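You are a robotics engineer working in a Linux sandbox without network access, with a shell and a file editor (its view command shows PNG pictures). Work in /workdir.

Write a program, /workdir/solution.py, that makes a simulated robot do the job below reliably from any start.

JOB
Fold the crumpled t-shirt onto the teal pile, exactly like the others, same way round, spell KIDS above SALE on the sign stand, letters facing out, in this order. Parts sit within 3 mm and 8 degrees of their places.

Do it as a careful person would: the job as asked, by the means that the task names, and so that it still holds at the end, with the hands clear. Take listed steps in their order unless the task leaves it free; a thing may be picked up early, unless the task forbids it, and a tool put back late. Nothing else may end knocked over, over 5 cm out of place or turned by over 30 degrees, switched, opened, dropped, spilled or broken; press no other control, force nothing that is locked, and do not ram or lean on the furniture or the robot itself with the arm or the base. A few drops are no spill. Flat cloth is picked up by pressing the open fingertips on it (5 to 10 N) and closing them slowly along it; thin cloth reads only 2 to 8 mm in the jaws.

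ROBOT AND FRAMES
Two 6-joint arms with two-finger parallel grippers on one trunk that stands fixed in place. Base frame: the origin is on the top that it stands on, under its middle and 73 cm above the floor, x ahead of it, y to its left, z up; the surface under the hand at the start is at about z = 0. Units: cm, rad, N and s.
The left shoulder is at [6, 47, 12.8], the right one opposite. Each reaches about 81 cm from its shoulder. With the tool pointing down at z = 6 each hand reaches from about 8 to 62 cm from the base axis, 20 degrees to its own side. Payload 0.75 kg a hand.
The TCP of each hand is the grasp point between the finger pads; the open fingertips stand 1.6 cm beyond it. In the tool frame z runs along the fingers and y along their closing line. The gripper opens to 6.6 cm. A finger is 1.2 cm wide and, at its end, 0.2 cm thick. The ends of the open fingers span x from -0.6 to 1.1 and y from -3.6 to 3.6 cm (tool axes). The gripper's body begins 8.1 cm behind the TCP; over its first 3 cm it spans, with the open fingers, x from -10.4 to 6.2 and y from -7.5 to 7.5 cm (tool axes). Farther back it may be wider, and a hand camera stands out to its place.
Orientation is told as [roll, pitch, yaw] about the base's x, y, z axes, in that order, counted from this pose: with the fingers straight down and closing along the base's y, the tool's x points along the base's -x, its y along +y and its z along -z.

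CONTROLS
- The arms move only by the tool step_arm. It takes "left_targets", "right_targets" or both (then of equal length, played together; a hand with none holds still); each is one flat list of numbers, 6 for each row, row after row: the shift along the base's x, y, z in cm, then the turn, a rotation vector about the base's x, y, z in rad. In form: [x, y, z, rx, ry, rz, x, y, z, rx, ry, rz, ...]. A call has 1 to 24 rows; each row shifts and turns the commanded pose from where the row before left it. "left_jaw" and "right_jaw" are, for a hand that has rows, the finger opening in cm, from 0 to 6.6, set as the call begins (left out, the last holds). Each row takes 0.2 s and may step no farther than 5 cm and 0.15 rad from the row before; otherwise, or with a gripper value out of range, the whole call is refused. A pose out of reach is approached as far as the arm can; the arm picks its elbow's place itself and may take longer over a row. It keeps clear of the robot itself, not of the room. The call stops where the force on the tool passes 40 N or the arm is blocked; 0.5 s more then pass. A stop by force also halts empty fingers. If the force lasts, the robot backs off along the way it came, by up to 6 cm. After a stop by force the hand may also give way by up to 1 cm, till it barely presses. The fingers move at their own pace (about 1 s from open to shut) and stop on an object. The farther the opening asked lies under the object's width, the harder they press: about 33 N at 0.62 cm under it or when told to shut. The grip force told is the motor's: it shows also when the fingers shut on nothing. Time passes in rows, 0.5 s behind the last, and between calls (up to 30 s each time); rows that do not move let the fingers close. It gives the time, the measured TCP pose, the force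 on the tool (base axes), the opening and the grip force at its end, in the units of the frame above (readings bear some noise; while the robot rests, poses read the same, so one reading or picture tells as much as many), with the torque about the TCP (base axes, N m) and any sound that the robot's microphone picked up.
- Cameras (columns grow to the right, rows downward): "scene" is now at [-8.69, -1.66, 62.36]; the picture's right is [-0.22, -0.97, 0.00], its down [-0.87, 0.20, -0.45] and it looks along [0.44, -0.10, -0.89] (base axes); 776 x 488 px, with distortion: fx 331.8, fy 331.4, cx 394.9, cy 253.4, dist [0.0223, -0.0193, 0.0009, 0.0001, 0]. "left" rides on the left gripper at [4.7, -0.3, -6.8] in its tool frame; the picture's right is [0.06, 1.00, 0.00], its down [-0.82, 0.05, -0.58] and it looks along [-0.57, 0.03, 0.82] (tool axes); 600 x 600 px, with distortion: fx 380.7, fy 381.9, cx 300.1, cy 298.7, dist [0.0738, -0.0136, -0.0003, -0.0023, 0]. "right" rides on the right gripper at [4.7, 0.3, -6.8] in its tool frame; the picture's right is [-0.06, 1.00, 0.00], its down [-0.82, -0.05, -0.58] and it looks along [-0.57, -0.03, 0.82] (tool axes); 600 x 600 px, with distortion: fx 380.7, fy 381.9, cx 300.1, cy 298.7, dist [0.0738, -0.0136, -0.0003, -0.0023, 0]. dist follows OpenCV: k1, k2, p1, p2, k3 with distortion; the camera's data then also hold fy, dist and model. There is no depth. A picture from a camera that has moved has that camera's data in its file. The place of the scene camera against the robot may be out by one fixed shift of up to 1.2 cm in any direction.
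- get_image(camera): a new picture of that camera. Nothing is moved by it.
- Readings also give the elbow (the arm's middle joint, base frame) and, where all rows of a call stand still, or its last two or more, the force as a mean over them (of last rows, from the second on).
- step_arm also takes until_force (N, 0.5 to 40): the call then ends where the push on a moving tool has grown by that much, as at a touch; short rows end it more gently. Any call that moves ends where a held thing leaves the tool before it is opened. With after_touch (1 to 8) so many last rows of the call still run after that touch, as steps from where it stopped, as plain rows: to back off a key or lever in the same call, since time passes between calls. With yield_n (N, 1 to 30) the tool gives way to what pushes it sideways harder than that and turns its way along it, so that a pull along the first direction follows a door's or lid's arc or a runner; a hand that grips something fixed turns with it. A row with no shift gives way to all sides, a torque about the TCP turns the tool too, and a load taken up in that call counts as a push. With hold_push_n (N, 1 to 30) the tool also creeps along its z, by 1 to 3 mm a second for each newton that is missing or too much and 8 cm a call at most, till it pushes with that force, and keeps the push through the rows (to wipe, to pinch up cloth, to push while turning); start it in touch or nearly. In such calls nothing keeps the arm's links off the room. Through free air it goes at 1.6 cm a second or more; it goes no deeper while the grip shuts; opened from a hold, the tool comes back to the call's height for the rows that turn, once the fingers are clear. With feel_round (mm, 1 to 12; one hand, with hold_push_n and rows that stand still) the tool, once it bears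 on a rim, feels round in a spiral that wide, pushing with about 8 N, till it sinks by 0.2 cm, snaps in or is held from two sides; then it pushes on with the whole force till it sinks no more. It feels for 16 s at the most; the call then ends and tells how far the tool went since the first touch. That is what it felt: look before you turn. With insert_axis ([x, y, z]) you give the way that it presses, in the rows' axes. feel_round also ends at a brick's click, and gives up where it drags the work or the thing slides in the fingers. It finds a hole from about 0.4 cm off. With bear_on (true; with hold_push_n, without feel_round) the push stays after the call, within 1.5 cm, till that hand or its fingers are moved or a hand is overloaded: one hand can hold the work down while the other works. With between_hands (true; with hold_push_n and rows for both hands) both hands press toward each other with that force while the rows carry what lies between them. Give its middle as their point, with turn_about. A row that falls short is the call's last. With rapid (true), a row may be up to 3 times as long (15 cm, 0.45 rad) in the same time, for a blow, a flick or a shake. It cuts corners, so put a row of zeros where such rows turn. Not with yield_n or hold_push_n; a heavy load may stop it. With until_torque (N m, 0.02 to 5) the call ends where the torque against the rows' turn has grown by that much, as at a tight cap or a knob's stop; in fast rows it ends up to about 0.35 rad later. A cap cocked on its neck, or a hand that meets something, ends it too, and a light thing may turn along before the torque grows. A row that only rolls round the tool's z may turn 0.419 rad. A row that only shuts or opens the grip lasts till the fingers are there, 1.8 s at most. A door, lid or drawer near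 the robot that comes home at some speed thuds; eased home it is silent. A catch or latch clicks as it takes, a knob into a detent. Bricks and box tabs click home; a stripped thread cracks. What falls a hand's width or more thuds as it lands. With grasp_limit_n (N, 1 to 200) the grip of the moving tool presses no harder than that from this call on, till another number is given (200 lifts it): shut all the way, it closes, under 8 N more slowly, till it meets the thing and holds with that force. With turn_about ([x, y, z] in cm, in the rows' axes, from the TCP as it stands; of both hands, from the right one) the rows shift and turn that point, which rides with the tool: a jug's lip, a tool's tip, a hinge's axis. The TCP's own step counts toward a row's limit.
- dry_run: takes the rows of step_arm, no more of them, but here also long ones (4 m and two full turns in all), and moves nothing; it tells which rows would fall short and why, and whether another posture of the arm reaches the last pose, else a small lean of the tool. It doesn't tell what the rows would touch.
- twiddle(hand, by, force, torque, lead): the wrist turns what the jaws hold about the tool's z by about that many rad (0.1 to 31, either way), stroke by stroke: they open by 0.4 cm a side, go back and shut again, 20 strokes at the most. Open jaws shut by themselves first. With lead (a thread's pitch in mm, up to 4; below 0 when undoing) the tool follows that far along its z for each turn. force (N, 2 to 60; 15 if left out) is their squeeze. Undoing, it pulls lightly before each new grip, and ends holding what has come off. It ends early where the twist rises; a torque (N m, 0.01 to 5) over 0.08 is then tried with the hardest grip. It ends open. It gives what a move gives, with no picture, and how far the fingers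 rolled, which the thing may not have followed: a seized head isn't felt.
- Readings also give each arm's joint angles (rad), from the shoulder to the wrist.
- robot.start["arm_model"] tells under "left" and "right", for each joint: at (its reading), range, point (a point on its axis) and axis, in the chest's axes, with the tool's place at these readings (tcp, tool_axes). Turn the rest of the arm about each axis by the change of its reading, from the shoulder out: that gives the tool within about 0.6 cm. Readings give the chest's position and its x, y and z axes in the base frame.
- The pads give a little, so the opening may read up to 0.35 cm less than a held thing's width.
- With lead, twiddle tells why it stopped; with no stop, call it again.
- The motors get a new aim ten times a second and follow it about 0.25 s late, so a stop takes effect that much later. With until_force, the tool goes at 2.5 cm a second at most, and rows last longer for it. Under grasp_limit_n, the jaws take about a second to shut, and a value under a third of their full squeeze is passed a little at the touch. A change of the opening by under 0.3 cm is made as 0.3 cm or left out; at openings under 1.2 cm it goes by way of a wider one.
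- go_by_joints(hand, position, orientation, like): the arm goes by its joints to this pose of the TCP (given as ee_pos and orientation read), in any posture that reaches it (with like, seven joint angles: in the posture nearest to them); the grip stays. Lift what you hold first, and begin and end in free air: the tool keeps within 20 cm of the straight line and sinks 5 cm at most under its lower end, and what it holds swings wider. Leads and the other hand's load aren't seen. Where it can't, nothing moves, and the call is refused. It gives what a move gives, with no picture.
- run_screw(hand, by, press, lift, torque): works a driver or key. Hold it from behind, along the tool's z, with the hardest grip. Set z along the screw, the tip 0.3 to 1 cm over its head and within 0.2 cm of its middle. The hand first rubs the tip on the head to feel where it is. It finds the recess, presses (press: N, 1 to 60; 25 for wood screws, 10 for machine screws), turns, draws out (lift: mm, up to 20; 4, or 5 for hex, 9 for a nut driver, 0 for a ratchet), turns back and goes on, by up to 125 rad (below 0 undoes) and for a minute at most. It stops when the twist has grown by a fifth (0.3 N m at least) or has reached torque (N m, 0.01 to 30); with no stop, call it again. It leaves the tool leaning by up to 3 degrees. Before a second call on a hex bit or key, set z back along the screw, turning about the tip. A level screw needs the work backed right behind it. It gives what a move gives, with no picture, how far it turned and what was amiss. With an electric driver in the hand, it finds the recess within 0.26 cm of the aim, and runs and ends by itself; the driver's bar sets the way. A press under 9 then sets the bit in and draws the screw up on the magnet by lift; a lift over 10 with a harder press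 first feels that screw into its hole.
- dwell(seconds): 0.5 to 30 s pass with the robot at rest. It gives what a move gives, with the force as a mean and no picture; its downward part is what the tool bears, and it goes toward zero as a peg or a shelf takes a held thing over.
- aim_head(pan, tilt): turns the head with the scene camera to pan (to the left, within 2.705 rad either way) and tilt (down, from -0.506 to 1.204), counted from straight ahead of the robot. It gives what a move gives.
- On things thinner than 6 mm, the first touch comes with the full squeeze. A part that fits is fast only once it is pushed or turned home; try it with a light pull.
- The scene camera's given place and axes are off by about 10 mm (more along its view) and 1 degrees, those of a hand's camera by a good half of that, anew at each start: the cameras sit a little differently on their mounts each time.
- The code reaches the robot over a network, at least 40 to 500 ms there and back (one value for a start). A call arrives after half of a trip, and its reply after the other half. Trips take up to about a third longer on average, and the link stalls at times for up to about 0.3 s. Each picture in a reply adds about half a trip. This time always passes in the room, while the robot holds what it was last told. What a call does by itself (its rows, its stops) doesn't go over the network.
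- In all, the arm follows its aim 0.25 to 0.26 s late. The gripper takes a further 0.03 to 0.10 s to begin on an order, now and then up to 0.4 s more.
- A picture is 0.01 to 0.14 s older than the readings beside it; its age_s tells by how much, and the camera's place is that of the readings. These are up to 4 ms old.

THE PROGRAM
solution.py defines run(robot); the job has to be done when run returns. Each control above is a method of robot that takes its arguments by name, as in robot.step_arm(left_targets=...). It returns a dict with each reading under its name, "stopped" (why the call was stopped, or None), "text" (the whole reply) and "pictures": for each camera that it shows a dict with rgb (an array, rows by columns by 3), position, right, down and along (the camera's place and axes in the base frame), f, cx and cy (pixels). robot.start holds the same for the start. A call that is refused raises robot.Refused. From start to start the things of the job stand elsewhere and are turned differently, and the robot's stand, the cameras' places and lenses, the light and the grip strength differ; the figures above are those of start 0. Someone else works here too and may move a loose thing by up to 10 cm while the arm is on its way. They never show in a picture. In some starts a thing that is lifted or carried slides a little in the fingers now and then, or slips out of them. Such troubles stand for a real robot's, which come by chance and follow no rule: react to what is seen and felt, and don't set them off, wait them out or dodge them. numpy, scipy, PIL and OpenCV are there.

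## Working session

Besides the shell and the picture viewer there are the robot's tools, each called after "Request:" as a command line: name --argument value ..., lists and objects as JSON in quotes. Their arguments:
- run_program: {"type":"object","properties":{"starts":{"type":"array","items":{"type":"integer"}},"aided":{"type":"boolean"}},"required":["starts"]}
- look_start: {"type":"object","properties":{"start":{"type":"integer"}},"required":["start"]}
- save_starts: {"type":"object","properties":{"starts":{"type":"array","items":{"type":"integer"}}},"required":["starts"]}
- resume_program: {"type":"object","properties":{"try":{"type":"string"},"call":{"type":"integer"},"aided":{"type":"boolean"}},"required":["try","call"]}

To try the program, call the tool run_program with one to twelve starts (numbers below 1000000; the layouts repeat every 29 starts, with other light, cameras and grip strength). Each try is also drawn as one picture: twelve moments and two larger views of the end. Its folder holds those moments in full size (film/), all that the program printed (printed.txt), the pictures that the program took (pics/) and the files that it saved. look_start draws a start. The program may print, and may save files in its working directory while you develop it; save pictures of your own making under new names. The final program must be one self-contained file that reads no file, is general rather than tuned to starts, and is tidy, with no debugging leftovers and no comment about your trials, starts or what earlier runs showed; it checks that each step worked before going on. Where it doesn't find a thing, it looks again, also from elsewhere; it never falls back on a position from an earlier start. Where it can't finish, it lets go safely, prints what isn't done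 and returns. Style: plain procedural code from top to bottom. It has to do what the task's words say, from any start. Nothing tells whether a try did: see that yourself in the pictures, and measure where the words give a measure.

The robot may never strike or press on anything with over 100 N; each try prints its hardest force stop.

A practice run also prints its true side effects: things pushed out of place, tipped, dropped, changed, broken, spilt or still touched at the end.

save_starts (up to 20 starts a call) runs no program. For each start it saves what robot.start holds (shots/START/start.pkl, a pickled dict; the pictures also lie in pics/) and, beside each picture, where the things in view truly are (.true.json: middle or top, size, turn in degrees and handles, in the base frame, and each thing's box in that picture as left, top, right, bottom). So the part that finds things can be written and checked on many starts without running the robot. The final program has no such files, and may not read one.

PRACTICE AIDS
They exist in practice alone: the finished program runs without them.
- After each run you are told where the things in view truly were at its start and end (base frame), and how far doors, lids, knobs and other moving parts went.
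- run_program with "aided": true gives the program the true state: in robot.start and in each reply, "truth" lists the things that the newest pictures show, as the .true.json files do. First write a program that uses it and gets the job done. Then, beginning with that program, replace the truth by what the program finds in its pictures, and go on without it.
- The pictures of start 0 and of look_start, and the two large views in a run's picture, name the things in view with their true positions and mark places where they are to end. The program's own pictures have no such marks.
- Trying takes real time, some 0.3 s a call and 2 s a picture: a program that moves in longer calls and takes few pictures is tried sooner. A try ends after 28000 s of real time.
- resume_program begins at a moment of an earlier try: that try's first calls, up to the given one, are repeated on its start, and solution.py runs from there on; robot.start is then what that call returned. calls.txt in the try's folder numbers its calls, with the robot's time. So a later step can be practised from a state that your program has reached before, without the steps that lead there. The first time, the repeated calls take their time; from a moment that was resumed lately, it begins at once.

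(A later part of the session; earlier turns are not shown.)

```bash
cd /workdir; cat src/f_fold.py
```

```text
# ---------------------------------------------------------------- folding the shirt

HALF = 8.45
SUN = np.array([-3.6, 0, 0])
CORRIDOR = STAND_ASIDE[0] + 18


def in_frame(frame, hand, x, y, z, roll=0, lean=0):
    """A hand's pose on its own side of a frame's x axis, rolled and leaning toward that axis."""
    side = SIDE[hand]
    return np.r_[placed([x, side * y, z], frame), frame[3] - side * roll, turned([0, -side * lean], frame[3])]


def mirrored(frame, points):
    return {h: [tip_at(h, in_frame(frame, h, *point)) for point in points] for h in HANDS}


def fold_hem_corners(frame):
    """Brings the held corners of the hem in toward the middle, and lets go."""
    ways = {}
    for h in HANDS:
        x, y, _ = abs(local(fingertip(h), frame))
        radius, roll = y - HALF + .4, -SIDE[h] * (S['aim'][h][3] - frame[3])
        ways[h] = [tip_at(h, in_frame(frame, h, x - t / 6, y - radius * (1 - np.cos(t)), 2 + .85 * radius * np.sin(t), roll, min(.65, t / 3)))
                   for t in np.arange(1, 7) * PI / 6]
    carry(ways, step=2.5)
    settle(HANDS, tries=1)
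    show('over', *HANDS) #dbg
    hold(HANDS, 1, 1.8)
    rise(HANDS, 8, step=2)
    let_go(HANDS, 3)


def fold_sleeve(hand, frame):
    """Takes a sleeve by its outer edge and lays it across the back."""
    side = SIDE[hand]
    inward = turned([0, -side], frame[3])
    for attempt in range(4):
        start = outline(own_cells(shirt_cells(), frame), side, 14) - 2.4 - .2 * attempt
        if not nip({hand: in_frame(frame, hand, 14, start + 2, 0, 0, .05 + .04 * attempt)}, attempt, 4, 8, {hand: 2 * inward}):
            break
        let_go([hand])
    else:
        raise Trouble('the sleeve cannot be picked up')
    radius = start - HALF
    arc = [in_frame(frame, hand, 14, start - radius * (1 - np.cos(t)), .4 + t * .95 + radius * np.sin(t)) - [0, 0, 0, 0, t / 6.5, 0]
           for t in np.arange(1, 9) * PI / 8]
    carry({hand: [tip_at(hand, pose) for pose in arc]}, step=3)
    settle([hand], .4, 1)
    for _ in range(2):
        own = own_cells(shirt_cells(), frame)
        excess = np.mean([outline(own, side, x) for x in range(8, 17)]) - HALF
        print('excess', hand, excess) #dbg
        if excess < .3:
            break
        carry({hand: [S['aim'][hand] + np.r_[min(1.7 * excess, 4) * inward, 0, 0, 0, 0]]}, step=1.5)
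    show('over', hand) #dbg
    hold([hand], 1, 1.6)
    move(hand, S['aim'][hand] + np.r_[1.5 * inward, 4, 0, 0, 0], step=1.5)
    let_go([hand], 3)


def fold_strip(frame, length):
    """Folds both sides onto the back. Gives the frame of the strip."""
    fold_hem_corners(frame)
    for hand in HANDS:
        fold_sleeve(hand, frame)
    cells = shirt_cells()
    own = own_cells(cells, frame)
    hem = placed([length, (outline(own, 1, length - 4) - outline(own, -1, length - 4)) / 2, 0], frame)
    neck = placed([*neck_of(own).mean(0), 0], frame)
    frame, length = upright(*neck, bearing(hem - neck)), norm(hem - neck) - .5
    edges = [outline(own_cells(cells, frame), side, x, 2) for side in (1, -1) for x in np.arange(4, length - 4, 4)]
    print('strip', frame[:4], length, np.round(edges, 1)) #dbg
    if min(edges) < 5.8 or max(edges) > 11.2:
        raise Trouble('the sides are not folded straight')
    return frame


def nip_sides(cells, frame, x, roll, least):
    """Takes both side edges with all that lies under them. Gives the frame between the hands and half their distance."""
    edges = {h: outline(own_cells(cells, frame), SIDE[h], x, 1.5) for h in HANDS}
    follow(mirrored(frame, [(x + 4 * np.sign(roll), 14, 13, roll, .3)]))
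    hands = HANDS
    for attempt in range(3):
        nip({h: in_frame(frame, h, x, edges[h] - 1.5, 0, roll, .2) for h in hands}, attempt, 5, 8,
            {h: turned([0, -SIDE[h] * min(1.8 + .4 * attempt, 2.5)], frame[3]) for h in hands})
        hands = [h for h in hands if width(h) < least]
        if not hands:
            ys = [local(fingertip(h), frame)[1] for h in HANDS]
            return shifted(frame, [0, np.mean(ys), 0]), (ys[0] - ys[1]) / 2
        hold(hands, 1, 3)
        follow({h: [in_frame(frame, h, x, edges[h] - .5, 8, roll, .2)] for h in hands}, step=2)
    raise Trouble('the folded edges cannot be picked up')


def release_sides(frame, x, half, z):
    send({h: in_frame(upright(0, 0, 0, frame[3]), h, 0, -.4, .5) * [1, 1, 1, 0, 0, 0] for h in HANDS}, 3.2)
    hold(HANDS, 2)
    S['aim'].update({h: measured(h) for h in HANDS})
    follow(mirrored(frame, [(x, half + 3, z + 3.2, 0, .7), (x, 14, z + 10, 0, .6)]), step=2)
    park()


def far_end(cells, frame):
    own = own_cells(cells, frame)
    return np.percentile(own[abs(own[:, 1]) < 6, 0], 99)


def fold_across(frame):
    """Turns the collar's half over onto the hem's half, like a page."""
    cells, x = shirt_cells(), 4.8
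    middle, half = nip_sides(cells, frame, x, PI, .2)
    carry(mirrored(middle, [(x + .8, half + .8, 2.8, PI - .4, .5), (x + 3.8, half + 1, 6, PI - 1.1, .75), (x + 9.8, half + 1, 11.5, PI / 2, .75)]), step=2.5)
    drift = np.clip(far_end(shirt_cells(), frame) - far_end(cells, frame), -4, 0)
    print('drift', drift) #dbg
    end = 48 + drift - x
    # The hands come down narrow, which keeps the sleeves in, and roll last, which lays the collar out.
    page = [(x + 18.5, 1, 17.5, PI / 2), (end - 9, -.5, 16, PI / 2), (end - 4, -1, 12.5, PI / 2), (end - 1.5, .3, 8, 1.4),
            (end - .3, 1.5, 4.5, 1.2), (end, 1.5, 3.8, .5), (end, 1.5, 3.2, -.1)]
    carry(mirrored(frame, [(along, half + wider, z, roll, .75) for along, wider, z, roll in page]), step=2.5)
    settle(HANDS, tries=1)
    show('over', *HANDS) #dbg
    release_sides(frame, end, half + 1.5, 3.2)


def see_print(view, near, z):
    """The pose of a folded shirt, going by the sun and the white wave of its print."""
    grid = level_grid(near[0] + np.array([-13, 9]), near[1] + np.array([-11, 11]), z, .1)
    red, green, blue = tinted(view, grid)
    cloth = teal(red, green, blue)
    if cloth.mean() < .2:
        return None
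    bright = solid_part(cloth, 15) & (green > 1.12 * np.median(green[cloth])) & (red > .75 * green)
    for sun in blobs(cv2.morphologyEx(np.uint8(bright), cv2.MORPH_OPEN, cv2.getStructuringElement(cv2.MORPH_ELLIPSE, (27, 27))), 1200):
        middle = grid[sun].mean(0)
        around = (norm(grid - middle) > 3.2) & (norm(grid - middle) < 8.5)
        for wave in blobs(bright & around & (blue > .88 * green) & (red < 1.12 * green), 400):
            return shifted(upright(*middle[:2], 0, -np.polyfit(grid[wave, 1], grid[wave, 0], 1)[0]), -SUN)


def neat_bundle(cells, frame):
    """The frame at the middle of a neat bundle's fold, and the pose of its print in the bundle's own frame."""
    boxes = {turn: np.percentile(turned(cells, -turn), (2, 98), 0) for turn in frame[3] + np.arange(-.3, .3, .01)}
    turn = min(boxes, key=lambda turn: np.prod(np.diff(boxes[turn], axis=0)))
    bundle, size = upright(*turned(boxes[turn].mean(0), turn), 0, turn), np.diff(boxes[turn], axis=0)[0] / .96
    own = own_cells(cells, bundle)
    edges = np.array([[outline(own, side, x, .5) for x in np.arange(-8, 8)] for side in (1, -1)])
    filled, stray = len(cells) / 16 / size.prod(), (edges.max(1) - np.median(edges, 1)).max()
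    shown = see_print(look('scene'), bundle, 2)
    print('bundle', bundle[:4], size, filled, stray, shown is not None and local(shown[:3], bundle)[:2], shown is not None and shown[3] - turn) #dbg
    if shown is not None:
        along, beside, _ = local(placed(SUN, shown), bundle)
        print('sun', size[0] / 2 - along, beside) #dbg
        if 20.3 < size[0] < 25 and 16.8 < size[1] < 20.8 and filled > .9 and stray < 1.7 and abs(beside) < 1.6 and 10.8 < size[0] / 2 - along < 17:
            return shifted(bundle, [-size[0] / 2, 0, 0]), carried(shown, shifted(bundle, [0, .3, 0]), NOWHERE)
    raise Trouble('the fold is not neat')


# ---------------------------------------------------------------- laying the shirt on the pile

def push_pile(hand, goal):
    """Slides the pile straight to the left or the right, with two fingertips at its lowest edge."""
    start = S['pile']
    way = goal - start
    way[0] = np.clip(way[0], -.3 * abs(way[1]), .3 * abs(way[1]))
    side, lean = -np.sign(way[1]), .05 if hand == LEFT else .12
    # The pile tends to go the way that its side faces.
    heading = start[3] / 2 if side > 0 else -way[0] / way[1]

    def beside(share, y, z=3.1):
        pile = upright(*(start + share * way)[:3], np.clip(heading + share * (goal[3] - heading), -.18, .18))
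        along, across = turned(way[:2], -pile[3])
        return np.r_[placed([-9.5 * along / abs(across), side * y, z], pile), pile[3] + side * PI / 2, turned([0, -side * lean], pile[3])]

    rise([hand], 18)
    move(hand, beside(0, 13.5, 18), jaw=OPEN)
    move(hand, beside(0, 13.5), step=2.5)
    settle([hand], .2)
    # The table ends close to the pile's left, so the fingers come down on it only when the pile is under way.
    move(hand, beside(0, 9.5), step=1.5)
    show('leg', hand) #dbg
    sag = .03 * max(0, np.diff(norm(np.array([beside(share, 10)[:3] for share in (0, 1)]) - SHOULDER[hand]))[0])
    move(hand, beside(1, 9.8, 3.1 + sag), step=3, hold_push_n=2)
    show('leg', hand) #dbg
    S['aim'][hand] = end = measured(hand)
    move(hand, end + [0, 3 * side, 1.5, 0, 0, 0], end + [0, 4 * side, 13, 0, 0, 0], step=2.5)
    park([hand])


def fetch_pile(fold):
    """Pushes the pile past the stand, and then in front of the bundle's fold."""
    goal = shifted(fold, [-14.5, 0, 0])
    for attempt in range(8):
        x, y = (S['pile'] - goal)[:2]
        stop = upright(min(CORRIDOR, goal[0] + 1), goal[1] + 20, 0, 0) if y > 27 else goal
        if 15 < y <= 27 and x > 2.6 and attempt < 4:
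            # So far ahead, the pile would catch the bundle's corner: it is taken back for another run.
            stop = upright(max(goal[0], CORRIDOR - 1), goal[1] + 32, 0, 0)
        push_pile(LEFT, stop)
        shown = see_print(look('scene'), stop, PILE_TOP)
        S['pile'] = find(lambda view: see_pile(view, goal[1] + 3), 'the pile') if shown is None else shown
        print('pile', S['pile'][:4], 'goal', stop[:4]); truth('folded teal t-shirt') #dbg
        if abs(S['pile'][1] - goal[1]) < 3:
            return
    raise Trouble('the pile cannot be fetched')


def return_pile(home):
    """Pushes the pile back to where it stood, the right hand beginning and the left ending."""
    for _ in range(7):
        if S['pile'][1] < 10:
            push_pile(RIGHT, upright(CORRIDOR + 1.5, 16, 0, -.1))
        else:
            # A pile that has come home too far ahead or behind is taken back a little, for another run.
            push_pile(LEFT, home - [0, .5 if S['pile'][1] < home[1] - 3 else 14, 0, 0, 0, 0])
        S['pile'] = find(lambda view: see_pile(view, 5, 6), 'the pile')
        print('pile', S['pile'][:4], 'home', home[:4]); truth('folded teal t-shirt') #dbg
        if norm((S['pile'] - home)[:2]) < 3.3:
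            return
    raise Trouble('the pile cannot be pushed back')


def print_on_pile(own, z, within):
    """The pose of the print on top of the pile, and the pose that it should have."""
    shown, goal = see_print(look('scene'), S['pile'], z), carried(own, NOWHERE, S['pile'])
    print('shown', shown is not None and local(shown[:3], goal)[:2], shown is not None and shown[3] - goal[3]) #dbg
    if shown is None or norm((shown - goal)[:2]) > within or abs(shown[3] - goal[3]) > within / 12:
        raise Trouble('the shirt does not lie square on the pile')
    return shown, goal


def lay_on_pile(cells, fold, own):
    """Takes the bundle by the ends of its fold and draws it up onto the pile, steering by its print."""
    middle, half = nip_sides(cells, fold, 2.1, 0, .35)
    half += 1.4
    pile = shifted(S['pile'], [0, local(middle[:3], fold)[1], 0])
    carry(mirrored(middle, [(3.1, half, 3.5, -.3, .5), (4.6, half, 8, -.8, .75), (3.6, half, 12.5, -.9, .75)]), step=2)
    carry(mirrored(pile, [(7, half, 13, -.9, .75), (0, half, 13, -.8, .75), (-3, half, 10.5, -.6, .75), (-4.3, half, 7.6, -.25, .75)]), step=2)
    grip = shifted(pile, [-4.3, 0, 0])
    for short, z, roll in ((1.5, 7, -.1), (0, 6.6, 0)):
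        shown, goal = print_on_pile(own, z - .6, 9)
        grip = shifted(goal, local(grip[:3], shown) + [short, 0, 0], np.clip(grip[3] - shown[3], -.25, .25))
        carry(mirrored(grip, [(0, half, z, roll, .75)]), step=1)
    show('laid', *HANDS) #dbg
    release_sides(grip, 0, half, 6.4)
    print_on_pile(own, 6, 1.7)


def take_off_pile():
    """Gets a shirt that has gone wrong off the pile and onto the table beyond it."""
    beyond = shifted(S['pile'], [29, 0, 0])
    holders = [h for h in HANDS if .07 < width(h) < 2]
    hand = (holders + [LEFT])[0]
    hold([OTHER[hand]], 1, 4)
    rise(HANDS, 16, step=2)
    park([OTHER[hand]])
    if not holders:
        let_go([hand])
        grid = S['pile'][:3] + level_grid((18, 24), (-14, 14), 1, .5)
        if teal(*tinted(look('scene'), grid)).mean() > .3:
            return
        for attempt, y in enumerate((0, 4, -4)):
            if not nip({hand: shifted(S['pile'], [5, y, PILE_TOP + 1.5], -SIDE[hand] * PI / 4)}, attempt, above=14):
                break
            let_go([hand])
    move(hand, (*S['aim'][hand][:2], 40), (beyond[0] - 12, beyond[1], 42), (*beyond[:2], 8), step=3)
    let_go([hand])


def fold_shirt(home):
    """Folds the shirt on the table, and brings the pile to it for laying it on."""
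    for _ in attempts(6):
        try:
            frame = fold_strip(*spread_shirt())
            fold_across(frame)
            truth('teal t-shirt') #dbg
            cells = shirt_cells()
            fold, own = neat_bundle(cells, frame)
        except Trouble as trouble:
            print(trouble)
            drop()
            continue
        fetch_pile(fold)
        try:
            lay_on_pile(cells, fold, own)
            truth('teal t-shirt', 'folded teal t-shirt') #dbg
            return_pile(home)
            print_on_pile(own, 6, 3.3)
            return
        except Trouble as trouble:
            print(trouble)
            if S['pile'][1] > 8:
                fetch_pile(fold)
            take_off_pile()
            return_pile(home)
    raise Trouble('the shirt is not folded onto the pile')
```

```bash
cd /workdir; cat src/a_motion.py src/z_run.py src/d_stand.py
```

```text
import itertools
import re
import cv2
import numpy as np
from scipy.ndimage import binary_fill_holes, gaussian_filter1d
from scipy.optimize import least_squares, minimize
from scipy.spatial.transform import Rotation as Rot

# Lengths are in cm and angles in rad. A pose is (x, y, z, roll, lean x, lean y): the roll about
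# a thing's own z, and the way in which its underside leans from straight down. A hand's fingers
# point along its own -z and close along its y, and its camera rides on its -x side.
LEFT, RIGHT = HANDS = ('left', 'right')
SIDE = {LEFT: 1, RIGHT: -1}
OTHER = {LEFT: RIGHT, RIGHT: LEFT}
SHOULDER = {h: np.array([6., 47. * SIDE[h], 12.8]) for h in HANDS}
PI = np.pi
OPEN = 6.6
UP = np.array([0, 0, 1., 0, 0, 0])
NOWHERE = np.zeros(6)
S = {}


class Trouble(Exception):
    """A step has not worked."""


# ---------------------------------------------------------------- geometry

def wrap(angle, period=2 * PI):
    return (angle + period / 2) % period - period / 2


def unit(angle):
    return np.array([np.cos(angle), np.sin(angle)])


def bearing(v):
    return np.arctan2(v[1], v[0])


def turned(points, angle):
    return np.asarray(points, float) @ np.array([unit(angle), unit(angle + PI / 2)])


def norm(v):
    return np.linalg.norm(v, axis=-1)


def attitude(pose):
    return Rot.from_rotvec([pose[5], -pose[4], 0]) * Rot.from_euler('z', pose[3])


def pose_of(point, turn, near):
    down = turn.apply([0, 0, -1])
    lean = unit(bearing(down)) * np.arccos(np.clip(-down[2], -1, 1))
    roll = (attitude([0, 0, 0, 0, *lean]).inv() * turn).as_rotvec()[2]
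    return np.r_[point, near + wrap(roll - near), lean]


def upright(x, y, z, roll):
    return np.array([x, y, z, roll, 0, 0], float)


def placed(points, pose):
    """Points of a thing's own frame, in the base frame."""
    return np.asarray(points, float) @ attitude(pose).as_matrix().T + pose[:3]


def local(points, pose):
    return (np.asarray(points, float) - pose[:3]) @ attitude(pose).as_matrix()


def shifted(pose, point, roll=0):
    return np.r_[placed(point, pose), pose[3] + roll, pose[4:]]


def carried(pose, old, new):
    """Where a thing gets to when it rides on another that goes from an old pose to a new one."""
    turn = attitude(new) * attitude(old).inv() * attitude(pose)
    return pose_of(placed(local(pose[:3], old), new), turn, pose[3] + new[3] - old[3])


# ---------------------------------------------------------------- moving the arms

def azimuth(hand, point):
    return bearing(np.asarray(point[:2]) - SHOULDER[hand][:2])


def roll_for(hand, point, closing):
    """The roll nearest to the arm's own at which the fingers close along a bearing."""
    return azimuth(hand, point) + wrap(closing - PI / 2 - azimuth(hand, point), PI)


def measured(hand):
    point = S['reading'][hand + '_ee_pos']
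    near = S['aim'][hand][3] if hand in S['aim'] else azimuth(hand, point)
    return pose_of(point, Rot.from_euler('xyz', S['reading'][hand + '_orientation']), near)


def width(hand):
    return S['reading'][hand + '_width']


def pointing(lean):
    angle = norm(lean)[..., None]
    return np.concatenate([lean * np.sinc(angle / PI), -np.cos(angle)], -1)


def within_reach(hand, point, leans):
    """Which leans the arm can take at a point, clear of the trunk and with its elbow kept in."""
    fingers = pointing(leans)
    wrist = point - 20 * fingers - SHOULDER[hand]
    span, way = norm(wrist), np.arctan2(wrist[:, 1], wrist[:, 0])
    slope = np.arcsin(wrist[:, 2] / span) + np.arccos(np.minimum((span ** 2 + 30.6 ** 2 - 30 ** 2) / (61.2 * span), 1))
    elbow = 30.6 * np.c_[np.cos(slope) * np.cos(way), np.cos(slope) * np.sin(way), np.sin(slope)]
    forearm = (wrist - elbow) / 30
    under = np.cross(np.c_[-np.sin(way), np.cos(way), 0 * way], forearm)
    return ((span > 14) & (span < np.interp(point[2], (10, 45), (58.5, 54))) & (wrist[:, 0] > 1.8 + .235 * abs(wrist[:, 1]))
            & (slope > .2) & (elbow[:, 1] + SHOULDER[hand][1] > min(-49, point[1]))
            & ((forearm * fingers).sum(1) > np.cos(2.11)) & ((under * fingers).sum(1) > .1))


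def reachable(hand, pose):
    """The pose with the nearest lean that the arm can take."""
    if within_reach(hand, pose[:3], pose[None, 4:])[0]:
        return pose
    lean = pose[4:]
    for span in (2.2, .2, .03):
        leans = lean + np.mgrid[-1:1:61j, -1:1:61j].reshape(2, -1).T * span
        leans = leans[within_reach(hand, pose[:3], leans)]
        if len(leans):
            lean = leans[norm(leans - pose[4:]).argmin()]
    return np.r_[pose[:4], lean]


def tip_at(hand, pose):
    """The pose that brings the fingertips, rather than the TCP, to a place."""
    pose = np.array(pose, float)
    return np.r_[pose[:3] - 1.6 * pointing(reachable(hand, pose)[4:]), pose[3:]]


def fingertip(hand):
    return placed([0, 0, -1.6], measured(hand))


def rows_of(track):
    axes = Rot.concatenate([attitude(pose) for pose in track])
    return np.c_[np.diff(track[:, :3], axis=0), (axes[1:] * axes[:-1].inv()).as_rotvec()]


def plan(ways, step):
    """Cuts each hand's way into poses one row apart, the hands keeping in time."""
    tracks = {h: S['aim'][h][None] for h in ways}
    for goals in zip(*ways.values()):
        legs = {}
        for h, goal in zip(ways, goals):
            start = tracks[h][-1]
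            end = reachable(h, np.r_[goal, [start[3], 0, 0][len(goal) - 3:]].astype(float))
            legs[h] = np.linspace(start, end, 2 + int(max(norm(end[:3] - start[:3]) / 4, norm(end[3:] - start[3:]) / .3)))
        marks = np.linspace(0, 1, max(len(leg) for leg in legs.values()))
        for h, leg in legs.items():
            legs[h] = np.array([reachable(h, p) if 0 < m < 1 else p for m, p in zip(marks, np.linspace(leg[0], leg[-1], len(marks)))])
        effort = [np.maximum(norm(d[:, :3]) / step, (abs(d[:, 3]) ** 2 + norm(d[:, 4:]) ** 2) ** .5 / .135)
                  for d in (np.diff(leg, axis=0) for leg in legs.values())]
        clock = np.r_[0, np.cumsum(np.max(effort, 0) + 1e-6)]
        for count in range(int(np.ceil(clock[-1] - .001)) or 1, 400):
            ticks = np.linspace(0, clock[-1], count + 1)
            cut = {h: np.array([np.interp(ticks, clock, column) for column in leg.T]).T for h, leg in legs.items()}
            if all(norm(rows_of(c)[:, 3:]).max() < .149 for c in cut.values()):
                break
        tracks = {h: np.r_[tracks[h], cut[h][1:]] for h in ways}
    return tracks


def send(rows, jaw=None, **options):
    for h in rows:
        options[h + '_targets'] = [float(v) for v in np.ravel(rows[h])]
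        if jaw is not None:
            options[h + '_jaw'] = jaw
    S['reading'] = S['robot'].step_arm(**options)
    return S['reading']


def follow(ways, step=4.5, jaw=None, detours=5, **options):
    """Takes the hands through their poses. False where they were stopped or fell short."""
    tracks = plan(ways, step)
    last = len(next(iter(tracks.values()))) - 1
    for first in range(0, last, 24):
        reply = send({h: rows_of(tracks[h][first:first + 25]) for h in ways}, jaw, **options)
        short = re.search(r'as far as the arm can: row (\d+)', reply['text'])
        if reply['stopped'] or short:
            S['aim'].update({h: measured(h) for h in ways})
            done = first + int(short[1]) if short else last
            if reply['stopped'] or done >= last or not detours:
                return False
            rest = {h: tracks[h][min(done + 2, last):] for h in ways}
            return follow(rest, 4.99, jaw, detours - 1, **options)
    S['aim'].update({h: tracks[h][-1] for h in ways})
    return True


def move(hand, *poses, **options):
    return follow({hand: poses}, **options)


def hold(hands, rows=1, jaw=None, **options):
    return send({h: np.zeros((rows, 6)) for h in hands}, jaw, **options)


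def settle(hands, within=.3, tries=2):
    """Makes up for the sag and the friction of the joints."""
    for _ in range(tries):
        miss = {h: np.clip(S['aim'][h][:3] - measured(h)[:3], -2.5, 2.5) for h in hands}
        if max(norm(m) for m in miss.values()) > within:
            send({h: np.r_[miss[h], 0, 0, 0] for h in hands})


def rise(hands, height, **options):
    return follow({h: [S['aim'][h] + [0, 0, max(0, height - S['aim'][h][2]), 0, 0, 0]] for h in hands}, **options)


def park(hands=HANDS):
    """Takes the hands out of the head camera's view of the table."""
    if min(S['aim'][h][2] for h in hands) < 15:
        rise(hands, 16)
    follow({h: [(24, 44 * SIDE[h], 32, 0)] for h in hands})


# ---------------------------------------------------------------- the job

def run(robot):
    S.update(robot=robot, reading=robot.start, aim={}, fix={}, set=0)
    S['aim'].update({h: measured(h) for h in HANDS})
    to_do = ['fold the shirt onto the pile', 'spell the sign', 'put the sign back and check it']
    try:
        calibrate()
        S['pile'] = pile_home = find(see_pile, 'the pile')
        S['tray'] = find(see_tray, 'the tray')
        S['lane'] = np.clip(S['tray'][:, 1].max() + 25, -4, 2.5)
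        stand_home = find(see_stand, 'the stand')
        print('pile', S['pile'], 'lane', S['lane'], 'stand', stand_home); dump(); S['until'] = UNTIL[0] #dbg
        carry_stand(STAND_ASIDE, (20, 23), 5.5)
        fold_shirt(pile_home)
        truth('teal t-shirt', 'folded teal t-shirt'); dump(); S['until'] = UNTIL[1] #dbg
        to_do.pop(0)
        spell()
        to_do.pop(0)
        read_sign(carry_stand(stand_home, STAND_AT_HAND[:2]))
        print('Done.')
    except Late: #dbg
        print('LATE') #dbg
    except (Trouble, robot.Refused) as trouble:
        print('Stopped: %s. Not done: %s.' % (trouble, ', '.join(to_do)))
        S['aim'].update({h: measured(h) for h in HANDS})
        put_block_aside()
        drop()
    dump() #dbg


# ---------------------------------------------------------------- moving the stand

STAND_GRIP = np.array([0, -2.8, 4.3])
STAND_ASIDE = upright(9.2, 26.5, 0, PI / 2)


def over_stand(hand, stand, roll):
    """Brings a hand's camera high over the stand. Gives the stand's pose as it sees it."""
    rise([hand], 18)
    move(hand, shifted(upright(*stand[:3], roll), [-2.5, 0, 18]), jaw=5.6)
    stand, match = stand_from_above(hand, stand)
    print('stand', stand, match) #dbg
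    if match < .55:
        raise Trouble('the hand does not see the stand')
    return stand


def grip_stand(stand, goal):
    """Takes the stand by its upper tier. Gives the hand's roll against the stand."""
    turns = [(half, *(wrap(p[3] + half - azimuth(LEFT, p)) for p in (stand, goal))) for half in (0, PI)]
    half, twist, _ = min(turns, key=lambda turn: max(abs(turn[1]), abs(turn[2])))
    roll = azimuth(LEFT, stand) + twist
    stand = over_stand(LEFT, stand, roll)
    for attempt in range(5):
        hover = shifted(stand, STAND_GRIP + [0, 0, 4])
        hover[3] = roll + wrap(stand[3] + half - roll)
        if attempt and norm(hover[:2] - measured(LEFT)[:2]) < .25:
            break
        move(LEFT, hover, step=3)
        settle([LEFT], .15)
        view = look(LEFT)
        stand, match = fit_edges(view, edge_picture(view, finger_shapes(LEFT)), STAND + set_blocks(), stand, np.array([.7, .7, .4, .03, .02, .02]))
        if match < .55:
            raise Trouble('the stand is not where it was')
    if not move(LEFT, S['aim'][LEFT] - [0, 0, 4, 0, 0, 0], step=1, until_force=20):
        raise Trouble('the fingers do not go down beside the stand')
    hold([LEFT], 1, 0)
    print('grip', stand, match, width(LEFT)) #dbg
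    if abs(width(LEFT) - 3.5) > .4:
        raise Trouble('the stand is not in the grip')
    return half


def carry_stand(goal, by, lift=0):
    """Brings the stand to a goal, turning it at a place where there is room. Without a lift it slides on the table."""
    for _ in range(5):
        stand = find(see_stand, 'the stand')
        if norm((stand - goal)[:2]) < 3.2 and abs(wrap(stand[3] - goal[3])) < .25:
            return stand
        try:
            half = grip_stand(stand, goal)
            start = S['aim'][LEFT] + lift * UP
            end = np.r_[placed(STAND_GRIP, goal)[:2], start[2:]]
            end[3] = azimuth(LEFT, end) + wrap(goal[3] + half - azimuth(LEFT, end))
            move(LEFT, start, np.r_[by, start[2:]], np.r_[by, end[2:]], end, step=2.5, **({} if lift else {'hold_push_n': 3}))
            if lift and width(LEFT) > 2:
                settle([LEFT])
                move(LEFT, S['aim'][LEFT] - lift * UP, step=1.2)
                hold([LEFT], 10, hold_push_n=4)
        except Trouble as trouble:
            print(trouble)
        hold([LEFT], 1, 5.6)
        rise([LEFT], 15, step=3)
        park([LEFT])
    raise Trouble('the stand cannot be moved')
```

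```bash
cd /workdir; cat src/b_see.py src/c_things.py; ls runs | tail -30; cat dev/u.py dev/z.py dev/shim.py
```

```text
# ---------------------------------------------------------------- pictures

def look(camera):
    view = dict(S['robot'].get_image(camera=camera)['pictures'][camera])
    view['at'] = np.array(view['position'], float)
    view['axes'] = np.array([view['right'], view['down'], view['along']], float)
    return corrected(view, S['fix'].get(camera, np.zeros(6)))


def corrected(view, fix):
    """The view with its camera shifted and turned, both in the camera's own axes."""
    return dict(view, at=view['at'] + fix[:3] @ view['axes'], axes=Rot.from_rotvec(fix[3:]).as_matrix() @ view['axes'])


def project(view, points):
    local = (np.asarray(points, float) - view['at']) @ view['axes'].T
    x, y = (local[..., i] / np.maximum(local[..., 2], .1) for i in (0, 1))
    k1, k2, p1, p2, _ = view.get('dist', np.zeros(5))
    r2 = np.minimum(x * x + y * y, 2.5)
    radial = 1 + k1 * r2 + k2 * r2 * r2
    u = x * radial + 2 * p1 * x * y + p2 * (r2 + 2 * x * x)
    v = y * radial + p1 * (r2 + 2 * y * y) + 2 * p2 * x * y
    return np.stack([view['f'] * u + view['cx'], view.get('fy', view['f']) * v + view['cy']], -1)


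def level_grid(xs, ys, z, cell):
    x, y = np.meshgrid(np.arange(*xs, cell), np.arange(*ys, cell), indexing='ij')
    return np.stack([x, y, np.full_like(x, z)], -1)


def sample(view, grid, image=None):
    """What the picture shows at a grid of points."""
    pixels = project(view, grid).astype(np.float32)
    image = np.asarray(view['rgb'] if image is None else image, np.float32)
    return cv2.remap(image, pixels[..., 0], pixels[..., 1], cv2.INTER_LINEAR)


def tinted(view, grid=None):
    """Red, green and blue as shares of the table's own, in the picture or at a grid of points."""
    rgb = np.asarray(view['rgb'], np.float32) if grid is None else sample(view, grid)
    return np.moveaxis(rgb / S['table'], -1, 0)


def blobs(mask, least=1):
    """The connected parts of a mask, the largest first."""
    count, labels, stats, _ = cv2.connectedComponentsWithStats(mask.astype(np.uint8))
    return [labels == i for i in 1 + np.argsort(-stats[1:, 4]) if stats[i, 4] >= least]


def solid_part(mask, gap):
    """A mask with its narrow gaps closed and its holes filled."""
    return binary_fill_holes(cv2.morphologyEx(np.uint8(mask), cv2.MORPH_CLOSE, np.ones((gap, gap))))


def corners(box):
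    return np.array(list(itertools.product(*box)), float)


def cover(view, shapes, margin=0):
    """The part of the picture that some convex shapes take up, each given by its corners."""
    mask = np.zeros(view['rgb'].shape[:2], np.uint8)
    for shape in shapes:
        cv2.fillConvexPoly(mask, cv2.convexHull(project(view, shape).astype(np.int32)), 1)
    return cv2.dilate(mask, np.ones((2 * margin + 1,) * 2)) > 0


def finger_shapes(hand):
    gap = width(hand) / 2
    finger = np.r_[corners([(-.5, .5), (gap, gap + .2), (-1.6,)]), corners([(-2.5, 4), (gap, gap + 3), (4,)])]
    return [placed(finger * [1, side, 1], measured(hand)) for side in (1, -1)]


# ---------------------------------------------------------------- setting the cameras right

def camera_fix(view, marks, doubt, noise):
    """The shift and turn of a camera that bring known points onto their pixels."""
    def misses(fix):
        seen = project(corrected(view, fix), [point for point, _ in marks]) - [pixel for _, pixel in marks]
        return np.r_[seen.ravel() / noise, fix / doubt]
    return least_squares(misses, np.zeros(6), loss='soft_l1', f_scale=1.5).x


def fingertip_mark(view, empty, pose):
    """Where the tip of a shut hand shows to the head, found against a picture without the hand."""
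    tip = placed([0, 0, -1.6], pose)
    guess = project(view, tip)
    ahead = guess - project(view, pose[:3])
    green, before = tinted(view)[1], tinted(empty)[1]
    spots = np.argwhere(cv2.blur(1. * ((green < .62 * before) & (green < .5)), (2, 2)) > .7)[:, ::-1] - .5
    spots = spots[norm(spots - guess) < 28]
    if len(spots) < 20:
        return None
    ahead = ahead / norm(ahead)
    reach = spots @ ahead
    pixel = spots[reach > reach.max() - 5].mean(0)
    pixel = pixel + (reach.max() + .5 - pixel @ ahead) * ahead
    return (tip, pixel) if norm(pixel - guess) < 22 else None


def own_fingertip_marks(hand, view, earlier):
    """Where the corners of the open fingertips show to the hand's own camera: they alone are dark in two views."""
    grey = np.maximum(*(cv2.GaussianBlur(v['rgb'].mean(2), (0, 0), .8) for v in (view, earlier)))
    marks = []
    for side in (1, -1):
        tip = np.array([0, side * width(hand) / 2, -1.6])
        middle, inward, near = project(view, placed([tip, tip - [0, side, 0], tip - [1, 0, 0]], measured(hand)))
        inward, near = ((p - middle) / norm(p - middle) for p in (inward, near))
        left, top = middle.astype(int) - 60
        patch = grey[top:top + 120, left:left + 120]
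        spots = np.argwhere(blobs(patch < np.percentile(patch, [2, 70]).mean())[0])[:, ::-1] + [left, top]
        for x, way in ((-.5, near + .9 * inward), (.5, inward - .2 * near)):
            reach = spots @ way
            marks.append((placed(tip + [x, 0, 0], measured(hand)), spots[reach > reach.max() - .7].mean(0)))
    return marks


def calibrate():
    """Sets all three cameras right by where they see the fingertips."""
    S['robot'].aim_head(pan=0, tilt=.95)
    park()
    empty = look('scene')
    S['table'] = np.median(sample(empty, level_grid((10, 60), (-20, 20), 0, 1)), (0, 1))
    marks = []
    for x, y, z, back, inward in ((12, 20, 17, .8, .2), (36, 12, 17, 0, .6), (52, 9, 7, 0, .6)):
        for height in sorted({17, z}, reverse=True):
            follow({h: [(x, y * SIDE[h], height, 0, -back, -inward * SIDE[h])] for h in HANDS}, jaw=0)
        view = look('scene')
        marks += filter(None, [fingertip_mark(view, empty, measured(h)) for h in HANDS])
    if len(marks) < 3:
        raise Trouble('the head camera does not see the hands')
    S['fix']['scene'] = camera_fix(empty, marks, [.9, .9, 1.3, .015, .015, .015], 2)
    follow({h: [(49, 12 * SIDE[h], 16, 0)] for h in HANDS}, jaw=OPEN)
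    hold(HANDS, 2, OPEN)
    earlier = {h: look(h) for h in HANDS}
    follow({h: [(50, 11 * SIDE[h], 9, 0)] for h in HANDS})
    for hand in HANDS:
        view = look(hand)
        fix = camera_fix(view, own_fingertip_marks(hand, view, earlier[hand]), [.5, .5, .6, .008, .008, .008], 1)
        S['fix'][hand] = fix * (norm(fix[3:]) < .05)
    park()


# ---------------------------------------------------------------- finding rigid things

# A solid is a list of boxes, each given by its spans in x, y and z. The stand and the blocks
# face their own +y, and the pile has its collars toward its own +x.
PITCH = 3.2
TIERS = ((-2.8, 4.6), (2.8, .8))
STAND_OUTLINE = [((-6.8, 6.8), (-4.5, 4.5), (0, .8))] + [((-6.8, 6.8), (y - 1.8, y + 1.8), (0, z + .7)) for y, z in TIERS]
STAND = (STAND_OUTLINE[:1] + [((-6.8, 6.8), (-4.5, -1.1), (.8, 4.6))]
         + [((-6.8, 6.8), (y + dy - .25, y + dy + .25), (z, z + .7)) for y, z in TIERS for dy in (-1.55, 1.55)]
         + [((x - .3, x + .3), (y - 1.3, y + 1.3), (z, z + .44)) for y, z in TIERS for x in np.arange(-2, 3) * PITCH])
POCKETS = [np.array([x * PITCH, y, z]) for y, z in TIERS for x in (1.5, .5, -.5, -1.5)]
BLOCK = [((-1.2, 1.2), (-1.1, 1.1), (0, 3))]
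PILE = [((-11.2, 9.9), (-9.2, 9.2), (0, 4))]
PILE_TOP = 4.2


def fit_outline(view, mask, solid, guess):
    """The pose on the table at which a solid's outline covers a mask best, and how well it does."""
    corner = np.array([columns.min(), rows.min()]) - 30
    patch = np.pad(mask, 30)[rows.min():rows.max() + 61, columns.min():columns.max() + 61]
    shapes = np.array([corners(box) for box in solid])

    def misfit(place):
        drawn = np.zeros(patch.shape, np.uint8)
        for pixels in project(view, placed(shapes, upright(*place[:2], 0, place[2]))):
            cv2.fillConvexPoly(drawn, cv2.convexHull(((pixels - corner) * 16).astype(np.int32)), 255, cv2.LINE_AA, 4)
        drawn = drawn / 255
        return 1 - drawn[patch].sum() / (patch.sum() + drawn[~patch].sum())

    simplex = np.array(guess) + np.r_[np.zeros((1, 3)), np.diag([1.2, 1.2, .2])]
    best = minimize(misfit, guess, method='Nelder-Mead', options=dict(initial_simplex=simplex, xatol=.02, fatol=.001))
    return upright(*best.x[:2], 0, wrap(best.x[2])), 1 - best.fun


def visible_edges(solid, eye):
    """Points along those edges of a solid that an eye sees, and the edges' directions."""
    low, high = np.moveaxis(np.array(solid, float), -1, 0)
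    points, ways = [], []
    for box in solid:
        for a, b in itertools.combinations(corners(box), 2):
            if np.count_nonzero(a - b) == 1:
                count = max(1, int(norm(b - a) / .25))
                points += list(np.linspace(a, b, 2 * count + 1)[1::2])
                ways += count * [(b - a) / norm(b - a)]
    points, ways = np.array(points)[:, None], np.array(ways)[:, None]
    beside = [points + .02 * (i * np.roll(ways, 1, 2) + j * np.roll(ways, 2, 2)) for i in (-1, 1) for j in (-1, 1)]
    sharp = sum(((p > low) & (p < high)).all(2).any(1) for p in beside) % 2 == 1
    enter, leave = np.sort([(bound - points) / (eye - points + 1e-9) for bound in (low + .01, high - .01)], 0)
    keep = sharp & ~(leave.min(2) > np.maximum(enter.max(2), 0)).any(1)
    return points[keep, 0], ways[keep, 0]


def edge_picture(view, hidden=()):
    """Brightness and tint, left blank where other things stand in front."""
    red, green, blue = np.moveaxis(np.log(view['rgb'].astype(np.float32) + 15), -1, 0)
    picture = np.dstack([cv2.GaussianBlur(green, (0, 0), .9), cv2.GaussianBlur(2 * red - green - blue, (0, 0), 1.3)])
    picture[cover(view, hidden, 5)] = np.nan
    return picture


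def fit_edges(view, picture, solid, guess, doubt):
    """The pose near a guess at which a solid's edges lie best on a picture's, and how well they do."""
    points, ways = visible_edges(solid, local(view['at'], guess))
    offsets, each = np.arange(-70., 71), np.arange(len(points))
    change, seeds = np.zeros(6), np.random.default_rng(0).normal(size=(600, 6)) * [1.3, 1.3, 1, 1, 1, 1]
    for blurs in ((4, 4, 3, 3, 2, 2, 1.5), (2, 1.5, 1.5, 1, 1, 1)):
        pose = guess + change * doubt
        pixels = project(view, placed(points, pose))
        along = project(view, placed(points + .1 * ways, pose)) - pixels
        normals = along[:, ::-1] * [1, -1] / norm(along)[:, None]
        slopes = np.transpose([((project(view, placed(points, pose + d / 10)) - pixels) * normals).sum(1) * 10 for d in np.diag(doubt)])
        lines = (pixels[:, None] + offsets[:, None] * normals[:, None]).astype(np.float32)
        shades = cv2.remap(picture, lines[..., 0], lines[..., 1], cv2.INTER_LINEAR, borderValue=(np.nan,) * 2)
        steps = norm(np.gradient(shades, axis=1))
        crest = (steps > np.roll(steps, 1, 1)) & (steps >= np.roll(steps, -1, 1))
        edges = np.where(crest, steps ** 2 / (steps ** 2 + .03 ** 2), np.where(np.isnan(steps), .08, 0))
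        for blur in blurs:
            weights, sums = (gaussian_filter1d(e, blur, axis=1) * blur * 2.5 for e in (edges * crest, edges * crest * offsets))
            spots = np.clip(np.rint(seeds @ slopes.T) + 70, 0, 140).astype(int)
            firmness = weights[each, spots] @ (slopes[:, :, None] * slopes[:, None]).reshape(-1, 36)
            pulls = sums[each, spots] @ slopes - 4 * blur ** 2 * change
            seeds = np.linalg.solve(firmness.reshape(-1, 6, 6) + 4 * blur ** 2 * np.eye(6), pulls[..., None])[..., 0]
        scores = (gaussian_filter1d(edges, 1.5, axis=1) * 3.76)[each, spots].sum(1) - ((seeds + change) ** 2).sum(1)
        change = change + seeds[scores.argmax()]
        seeds = np.random.default_rng(0).normal(size=(200, 6)) * .25
    seen = ~np.isnan(steps[:, 70])
    return guess + change * doubt, (scores.max() - .3 * (~seen).sum()) / max(seen.sum(), 40)


def table_blobs(view, mask, areas):
    """The parts of a mask that lie over the table and have a fitting size, each with its middle."""
    grid = level_grid((-6, 58), (-30, 66), 2.5, .5)
    for blob in blobs(cv2.medianBlur(mask.astype(np.uint8), 5), 400):
        blob = solid_part(blob, 9)
        cells = grid[sample(view, grid, blob) > .5]
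        if areas[0] < len(cells) / 4 < areas[1]:
            yield blob, cells.mean(0)[:2]


def teal(red, green, blue):
    return (red < .8 * green) & (blue < 1.19 * green) & (blue > .93 * green) & (green > .15)


def set_blocks():
    """The blocks that have been set in the stand, as boxes of its own frame."""
    return [BLOCK[0] + pocket[:, None] for pocket in POCKETS[:S['set']]]


def see_stand(view):
    red, green, _ = (cv2.blur(shade, (3, 3)) for shade in tinted(view))
    table = cv2.morphologyEx(np.minimum(green, 1.3), cv2.MORPH_CLOSE, np.ones((111, 111)))
    plain, shiny = (green < .58) & (red > 1.1 * green), (green < .64 * table) & (red > green + .025)
    letters = (cv2.morphologyEx(red - green, cv2.MORPH_TOPHAT, np.ones((15, 15))) > .1) & (S['set'] > 0)
    letters = cv2.dilate(np.uint8(letters), np.ones((5, 5))) > 0
    fits = [fit_outline(view, blob, STAND_OUTLINE + set_blocks(), (*middle, turn))
            for mask in (plain, shiny) for blob, middle in table_blobs(view, mask | letters, (90, 260))
            for turn in np.arange(8) * PI / 4]
    pose, match = max(fits, key=lambda fit: fit[1], default=(None, 0))
    S['match'] = match #dbg
    return pose if match > .78 else None


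def stand_from_above(hand, guess):
    """The stand's pose as a hand's camera sees it, with all of it in view."""
    view = look(hand)
    picture = edge_picture(view, finger_shapes(hand))
    fits = [fit_edges(view, picture, STAND + set_blocks(), shifted(guess, [x, y, 0]), np.array([.7, .7, .5, .06, .05, .05]))
            for x in (-2.4, 0, 2.4) for y in (-2.4, 0, 2.4)]
    best = max(fits, key=lambda fit: fit[1])[0]
    # The pockets repeat, so the edges also fit one pocket along; there the outline takes in bright table.
    poses = [shifted(best, [x, 0, 0]) for x in (0, -PITCH, PITCH)]
    masks = [[cover(view, [placed(corners(box), pose) for box in solid]) for solid in (STAND_OUTLINE, set_blocks())] for pose in poses]
    shades = [picture[stand & ~blocks, 0] for stand, blocks in masks]
    best = poses[np.argmax([np.nansum(np.nanmedian(shades[0]) + .35 - shade) for shade in shades])]
    return fit_edges(view, picture, STAND + set_blocks(), best, np.array([.4, .4, .5, .03, .04, .04]))


def see_pile(view, least_y=30, height=4):
    fits = [fit_outline(view, blob, [(*PILE[0][:2], (0, height))], (*middle, 0))
            for blob, middle in table_blobs(view, teal(*tinted(view)), (380, 850)) if middle[1] > least_y]
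    pose, match = max(fits, key=lambda fit: fit[1], default=(None, 0))
    return pose if match > .75 else None


def see_tray(view):
    """The tray's outline on the table."""
    grid = level_grid((8, 58), (-62, 0), 1, .5)
    red, green, blue = tinted(view, grid)
    trays = blobs(cv2.medianBlur(np.uint8((blue > 1.2 * green) & (red < .9 * green) & (green > .15)), 3), 300)
    return cv2.boxPoints(cv2.minAreaRect(grid[trays[0], :2].astype(np.float32))) if trays else None


def find(see, name):
    """Looks for a thing with the head, if need be with the hands away and the head turned."""
    for pan in (0, 0, .25, -.25):
        if pan:
            S['robot'].aim_head(pan=pan, tilt=.95)
        thing = see(look('scene'))
        if pan:
            S['robot'].aim_head(pan=0, tilt=.95)
        if thing is not None:
            return thing
        park()
    raise Trouble('cannot find ' + name)
067_start102
067_start103
067_start104
067_start105
067_start106
067_start107
067_start108
067_start109
067_start110
067_start111
068_start103
068_start108
068_start110
068_start112
068_start113
068_start114
068_start115
068_start20
069_start200
069_start201
069_start202
069_start203
069_start204
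069_start205
069_start206
069_start207
069_start208
069_start209
069_start210
069_start223
UNTIL = 600, 0


# ---------------------------------------------------------------- the job

def run(robot):
    S.update(robot=robot, reading=robot.start, aim={}, fix={}, set=0)
    S['aim'].update({h: measured(h) for h in HANDS})
    to_do = ['fold the shirt onto the pile', 'spell the sign', 'put the sign back and check it']
    try:
        calibrate()
        S['pile'] = pile_home = find(see_pile, 'the pile')
        S['tray'] = find(see_tray, 'the tray')
        S['lane'] = np.clip(S['tray'][:, 1].max() + 25, -4, 2.5)
        stand_home = find(see_stand, 'the stand')
        print('pile', S['pile'], 'lane', S['lane'], 'stand', stand_home); dump(); S['until'] = UNTIL[0] #dbg
        carry_stand(STAND_ASIDE, (20, 23), 5.5)
        fold_shirt(pile_home)
        truth('teal t-shirt', 'folded teal t-shirt'); dump(); S['until'] = UNTIL[1] #dbg
        to_do.pop(0)
        spell()
        to_do.pop(0)
        read_sign(carry_stand(stand_home, STAND_AT_HAND[:2]))
        print('Done.')
    except Late: #dbg
        print('LATE') #dbg
    except (Trouble, robot.Refused) as trouble:
        print('Stopped: %s. Not done: %s.' % (trouble, ', '.join(to_do)))
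        S['aim'].update({h: measured(h) for h in HANDS})
        put_block_aside()
        drop()
    dump() #dbg


import builtins, pickle, time
class Late(Exception): pass
def print(*a):
    with open('log.txt', 'a') as f:
        builtins.print('[%.0f]' % S['reading']['t'], *[np.round(x, 2).tolist() if isinstance(x, (np.ndarray, float, np.floating)) else x for x in a], file=f)
log = print
_send = send
def send(rows, jaw=None, **options):
    if S['reading']['t'] > S.get('until', 1e9):
        raise Late
    r = _send(rows, jaw, **options)
    extra = [l.split('can: ')[-1][:70] for l in r['text'].split('\n') if 'out of reach' in l or 'sound' in l]
    if r['stopped'] and 'force' in r['stopped']:
        builtins.print(r['text'], file=open('stops.txt', 'a'))
    if r['stopped'] or extra:
        log('STOP', (r['stopped'] or '').replace('the force on the tool passed its limit', 'F').split('(the readings')[0], extra, *[measured(h) for h in rows])
    return r
def show(tag, *hs):
    r = S['reading']
    for h in hs:
        log(tag, h, measured(h), 'w', r[h + '_width'], 'F', r[h + '_wrist_force'], 'aim', S['aim'][h][:3])
def truth(*names):
    T = S['robot'].get_image(camera='scene').get('truth') or []
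    for t in T:
        if t['name'] in names:
            log('TRUE', t['name'][:6], {k: v for k, v in t.items() if k not in ('name', 'size', 'box', 'foot_top_z')})
    return T
def init(robot):
    S.update(robot=robot, reading=robot.start, aim={}, fix={}, set=0)
    S['aim'].update({h: measured(h) for h in HANDS})
def dump(name='S.pkl'):
    pickle.dump({k: v for k, v in S.items() if k not in ('robot', 'reading', 'aim')}, open(name, 'wb'))
```

```bash
cd /workdir/runs; grep -h -E "strip|excess|bundle| sun " 067_start*/log.txt | cut -c1-190 | head -80; ls -la --time-style=full-iso 069_start202 | head; ls -la --time-style=full-iso 069_start202/pics | sed -n '4,8p;100,102p'
```

```text
[301] excess left -0.65
[320] excess right -1.08
[333] strip [15.19, -2.74, 0.0, 0.0] 41.39 [7.2, 7.5, 8.0, 8.0, 8.5, 8.7, 8.7, 9.0, 8.7, 7.0, 7.5, 7.8, 8.0, 8.0, 8.0, 8.3, 8.5, 8.5]
[368] bundle [49.89, -3.44, 0.0, -0.02] [21.85, 20.96] 0.95 2.61 [1.75, 1.66] -0.03
[368] sun 12.77 1.78
[274] excess left -0.56
[295] excess right 0.77
[296] excess right 0.52
[305] strip [14.8, 2.73, 0.0, -0.02] 41.56 [7.6, 7.7, 7.7, 7.6, 7.7, 8.0, 8.3, 8.4, 8.4, 8.4, 8.8, 9.2, 9.4, 9.7, 9.8, 10.0, 9.9, 9.4]
[339] bundle [51.64, 1.64, 0.0, 0.0] [22.14, 19.53] 1.0 0.74 [2.14, -0.08] -0.05
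[339] sun 12.53 0.09
[499] excess left -1.21
[518] excess right 0.23
[525] strip [15.52, -4.39, 0.0, 0.03] 41.18 [6.7, 7.2, 7.3, 7.4, 7.6, 8.2, 8.4, 8.5, 8.5, 8.5, 8.9, 8.7, 8.8, 8.7, 8.8, 8.9, 8.9, 8.8]
[560] bundle [52.15, -3.34, 0.0, 0.02] [22.59, 18.84] 0.99 0.41 [2.76, 1.4] -0.05
[560] sun 12.13 1.56
[261] excess left -0.61
[305] excess right 0.06
[312] strip [15.66, 3.49, 0.0, -0.0] 41.04 [8.3, 8.3, 8.3, 8.3, 8.5, 8.8, 8.8, 8.8, 8.8, 7.2, 7.7, 8.5, 8.7, 9.0, 9.0, 8.7, 8.5, 7.9]
[344] bundle [51.07, 3.3, 0.0, -0.02] [21.57, 18.69] 0.99 0.29 [2.01, -0.34] -0.02
[344] sun 12.37 -0.28
[490] excess left 0.1
[512] excess right 1.02
[514] excess right 0.35
[525] strip [14.35, -5.46, 0.0, 0.03] 42.48 [7.3, 8.0, 8.1, 8.3, 8.6, 8.8, 9.0, 9.0, 9.0, 9.2, 9.3, 9.4, 9.5, 9.4, 9.5, 9.5, 9.5, 9.5]
[564] bundle [51.5, -4.49, 0.0, -0.0] [22.95, 19.81] 1.0 0.74 [1.16, 0.67] 0.05
[564] sun 13.9 0.49
[470] excess left -0.95
[488] excess right -0.38
[497] strip [14.69, -0.67, 0.0, 0.05] 42.22 [7.4, 7.5, 7.6, 7.6, 7.7, 7.9, 8.0, 8.1, 7.7, 7.1, 7.8, 8.1, 7.9, 8.0, 7.9, 8.6, 8.7, 8.4]
[530] bundle [50.1, 1.51, 0.0, 0.02] [22.57, 18.13] 0.99 0.36 [2.12, 0.15] -0.01
[530] sun 12.76 0.18
[172] excess left -0.85
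[191] excess right -1.23
[198] strip [15.1, -1.56, 0.0, 0.01] 41.59 [7.5, 7.5, 7.7, 7.9, 8.2, 8.4, 8.4, 8.6, 8.3, 6.7, 7.0, 7.3, 7.3, 7.6, 7.9, 7.9, 8.2, 8.2]
[230] bundle [50.82, -1.04, 0.0, -0.02] [22.59, 18.03] 0.98 0.45 [1.83, -0.49] 0.05
[230] sun 13.06 -0.66
[584] excess left -0.13
[378] excess left -1.55
[403] excess right -0.51
[413] strip [14.96, -0.07, 0.0, 0.05] 41.61 [6.2, 6.4, 6.6, 6.7, 6.9, 7.3, 7.7, 7.7, 7.7, 8.0, 8.5, 8.7, 8.9, 9.1, 8.9, 9.0, 9.1, 8.5]
[331] excess left 0.21
[370] excess right 1.31
[371] excess right 0.56
[382] strip [15.31, 2.88, 0.0, -0.03] 41.16 [7.8, 8.4, 8.5, 8.6, 9.0, 9.1, 9.5, 9.5, 9.1, 8.5, 8.9, 9.1, 9.2, 9.3, 9.5, 9.6, 9.5, 9.2]
[419] bundle [51.5, 1.75, 0.0, 0.0] [22.42, 19.27] 0.99 0.76 [2.02, 0.31] 0.03
[419] sun 12.79 0.19
[339] excess left -1.0
[358] excess right -0.68
[366] strip [15.07, -5.54, 0.0, 0.05] 41.18 [6.5, 7.4, 7.5, 7.5, 7.5, 7.6, 7.5, 7.4, 7.6, 7.5, 7.7, 7.8, 7.8, 7.8, 7.8, 8.2, 8.3, 7.9]
[400] bundle [51.13, -3.29, 0.0, 0.05] [21.88, 18.1] 0.99 0.45 [2.47, 0.7] 0.01
[400] sun 12.07 0.65
total 1504
drwxr-xr-x   4 agent agent    4096 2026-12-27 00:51:40.352587554 +0000 .
drwxr-xr-x 173 agent agent    4096 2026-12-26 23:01:28.876308693 +0000 ..
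-rw-r--r--   1 agent agent     577 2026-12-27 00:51:40.356639727 +0000 S.pkl
-rw-r--r--   1 agent agent   13148 1970-01-01 00:00:00.000000000 +0000 calls.txt
drwxr-xr-x   2 agent agent    4096 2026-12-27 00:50:07.756583648 +0000 film
-rw-r--r--   1 agent agent 1418763 1970-01-01 00:00:00.000000000 +0000 film.png
drwxr-xr-x   2 agent agent   12288 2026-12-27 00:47:07.287038282 +0000 pics
-rw-r--r--   1 agent agent     367 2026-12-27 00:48:24.390468501 +0000 printed.txt
-rw-r--r--   1 agent agent   66453 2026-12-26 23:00:44.082662152 +0000 solution.py
-rw-r--r-- 1 agent agent    270 1970-01-01 00:00:00.000000000 +0000 000_left.json
-rw-r--r-- 1 agent agent 535913 1970-01-01 00:00:00.000000000 +0000 000_left.png
-rw-r--r-- 1 agent agent    277 1970-01-01 00:00:00.000000000 +0000 000_right.json
-rw-r--r-- 1 agent agent 448723 1970-01-01 00:00:00.000000000 +0000 000_right.png
-rw-r--r-- 1 agent agent    272 1970-01-01 00:00:00.000000000 +0000 000_scene.json
-rw-r--r-- 1 agent agent    267 1970-01-01 00:00:00.000000000 +0000 195_scene.json
-rw-r--r-- 1 agent agent 503429 1970-01-01 00:00:00.000000000 +0000 195_scene.png
-rw-r--r-- 1 agent agent    267 1970-01-01 00:00:00.000000000 +0000 207_scene.json
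```

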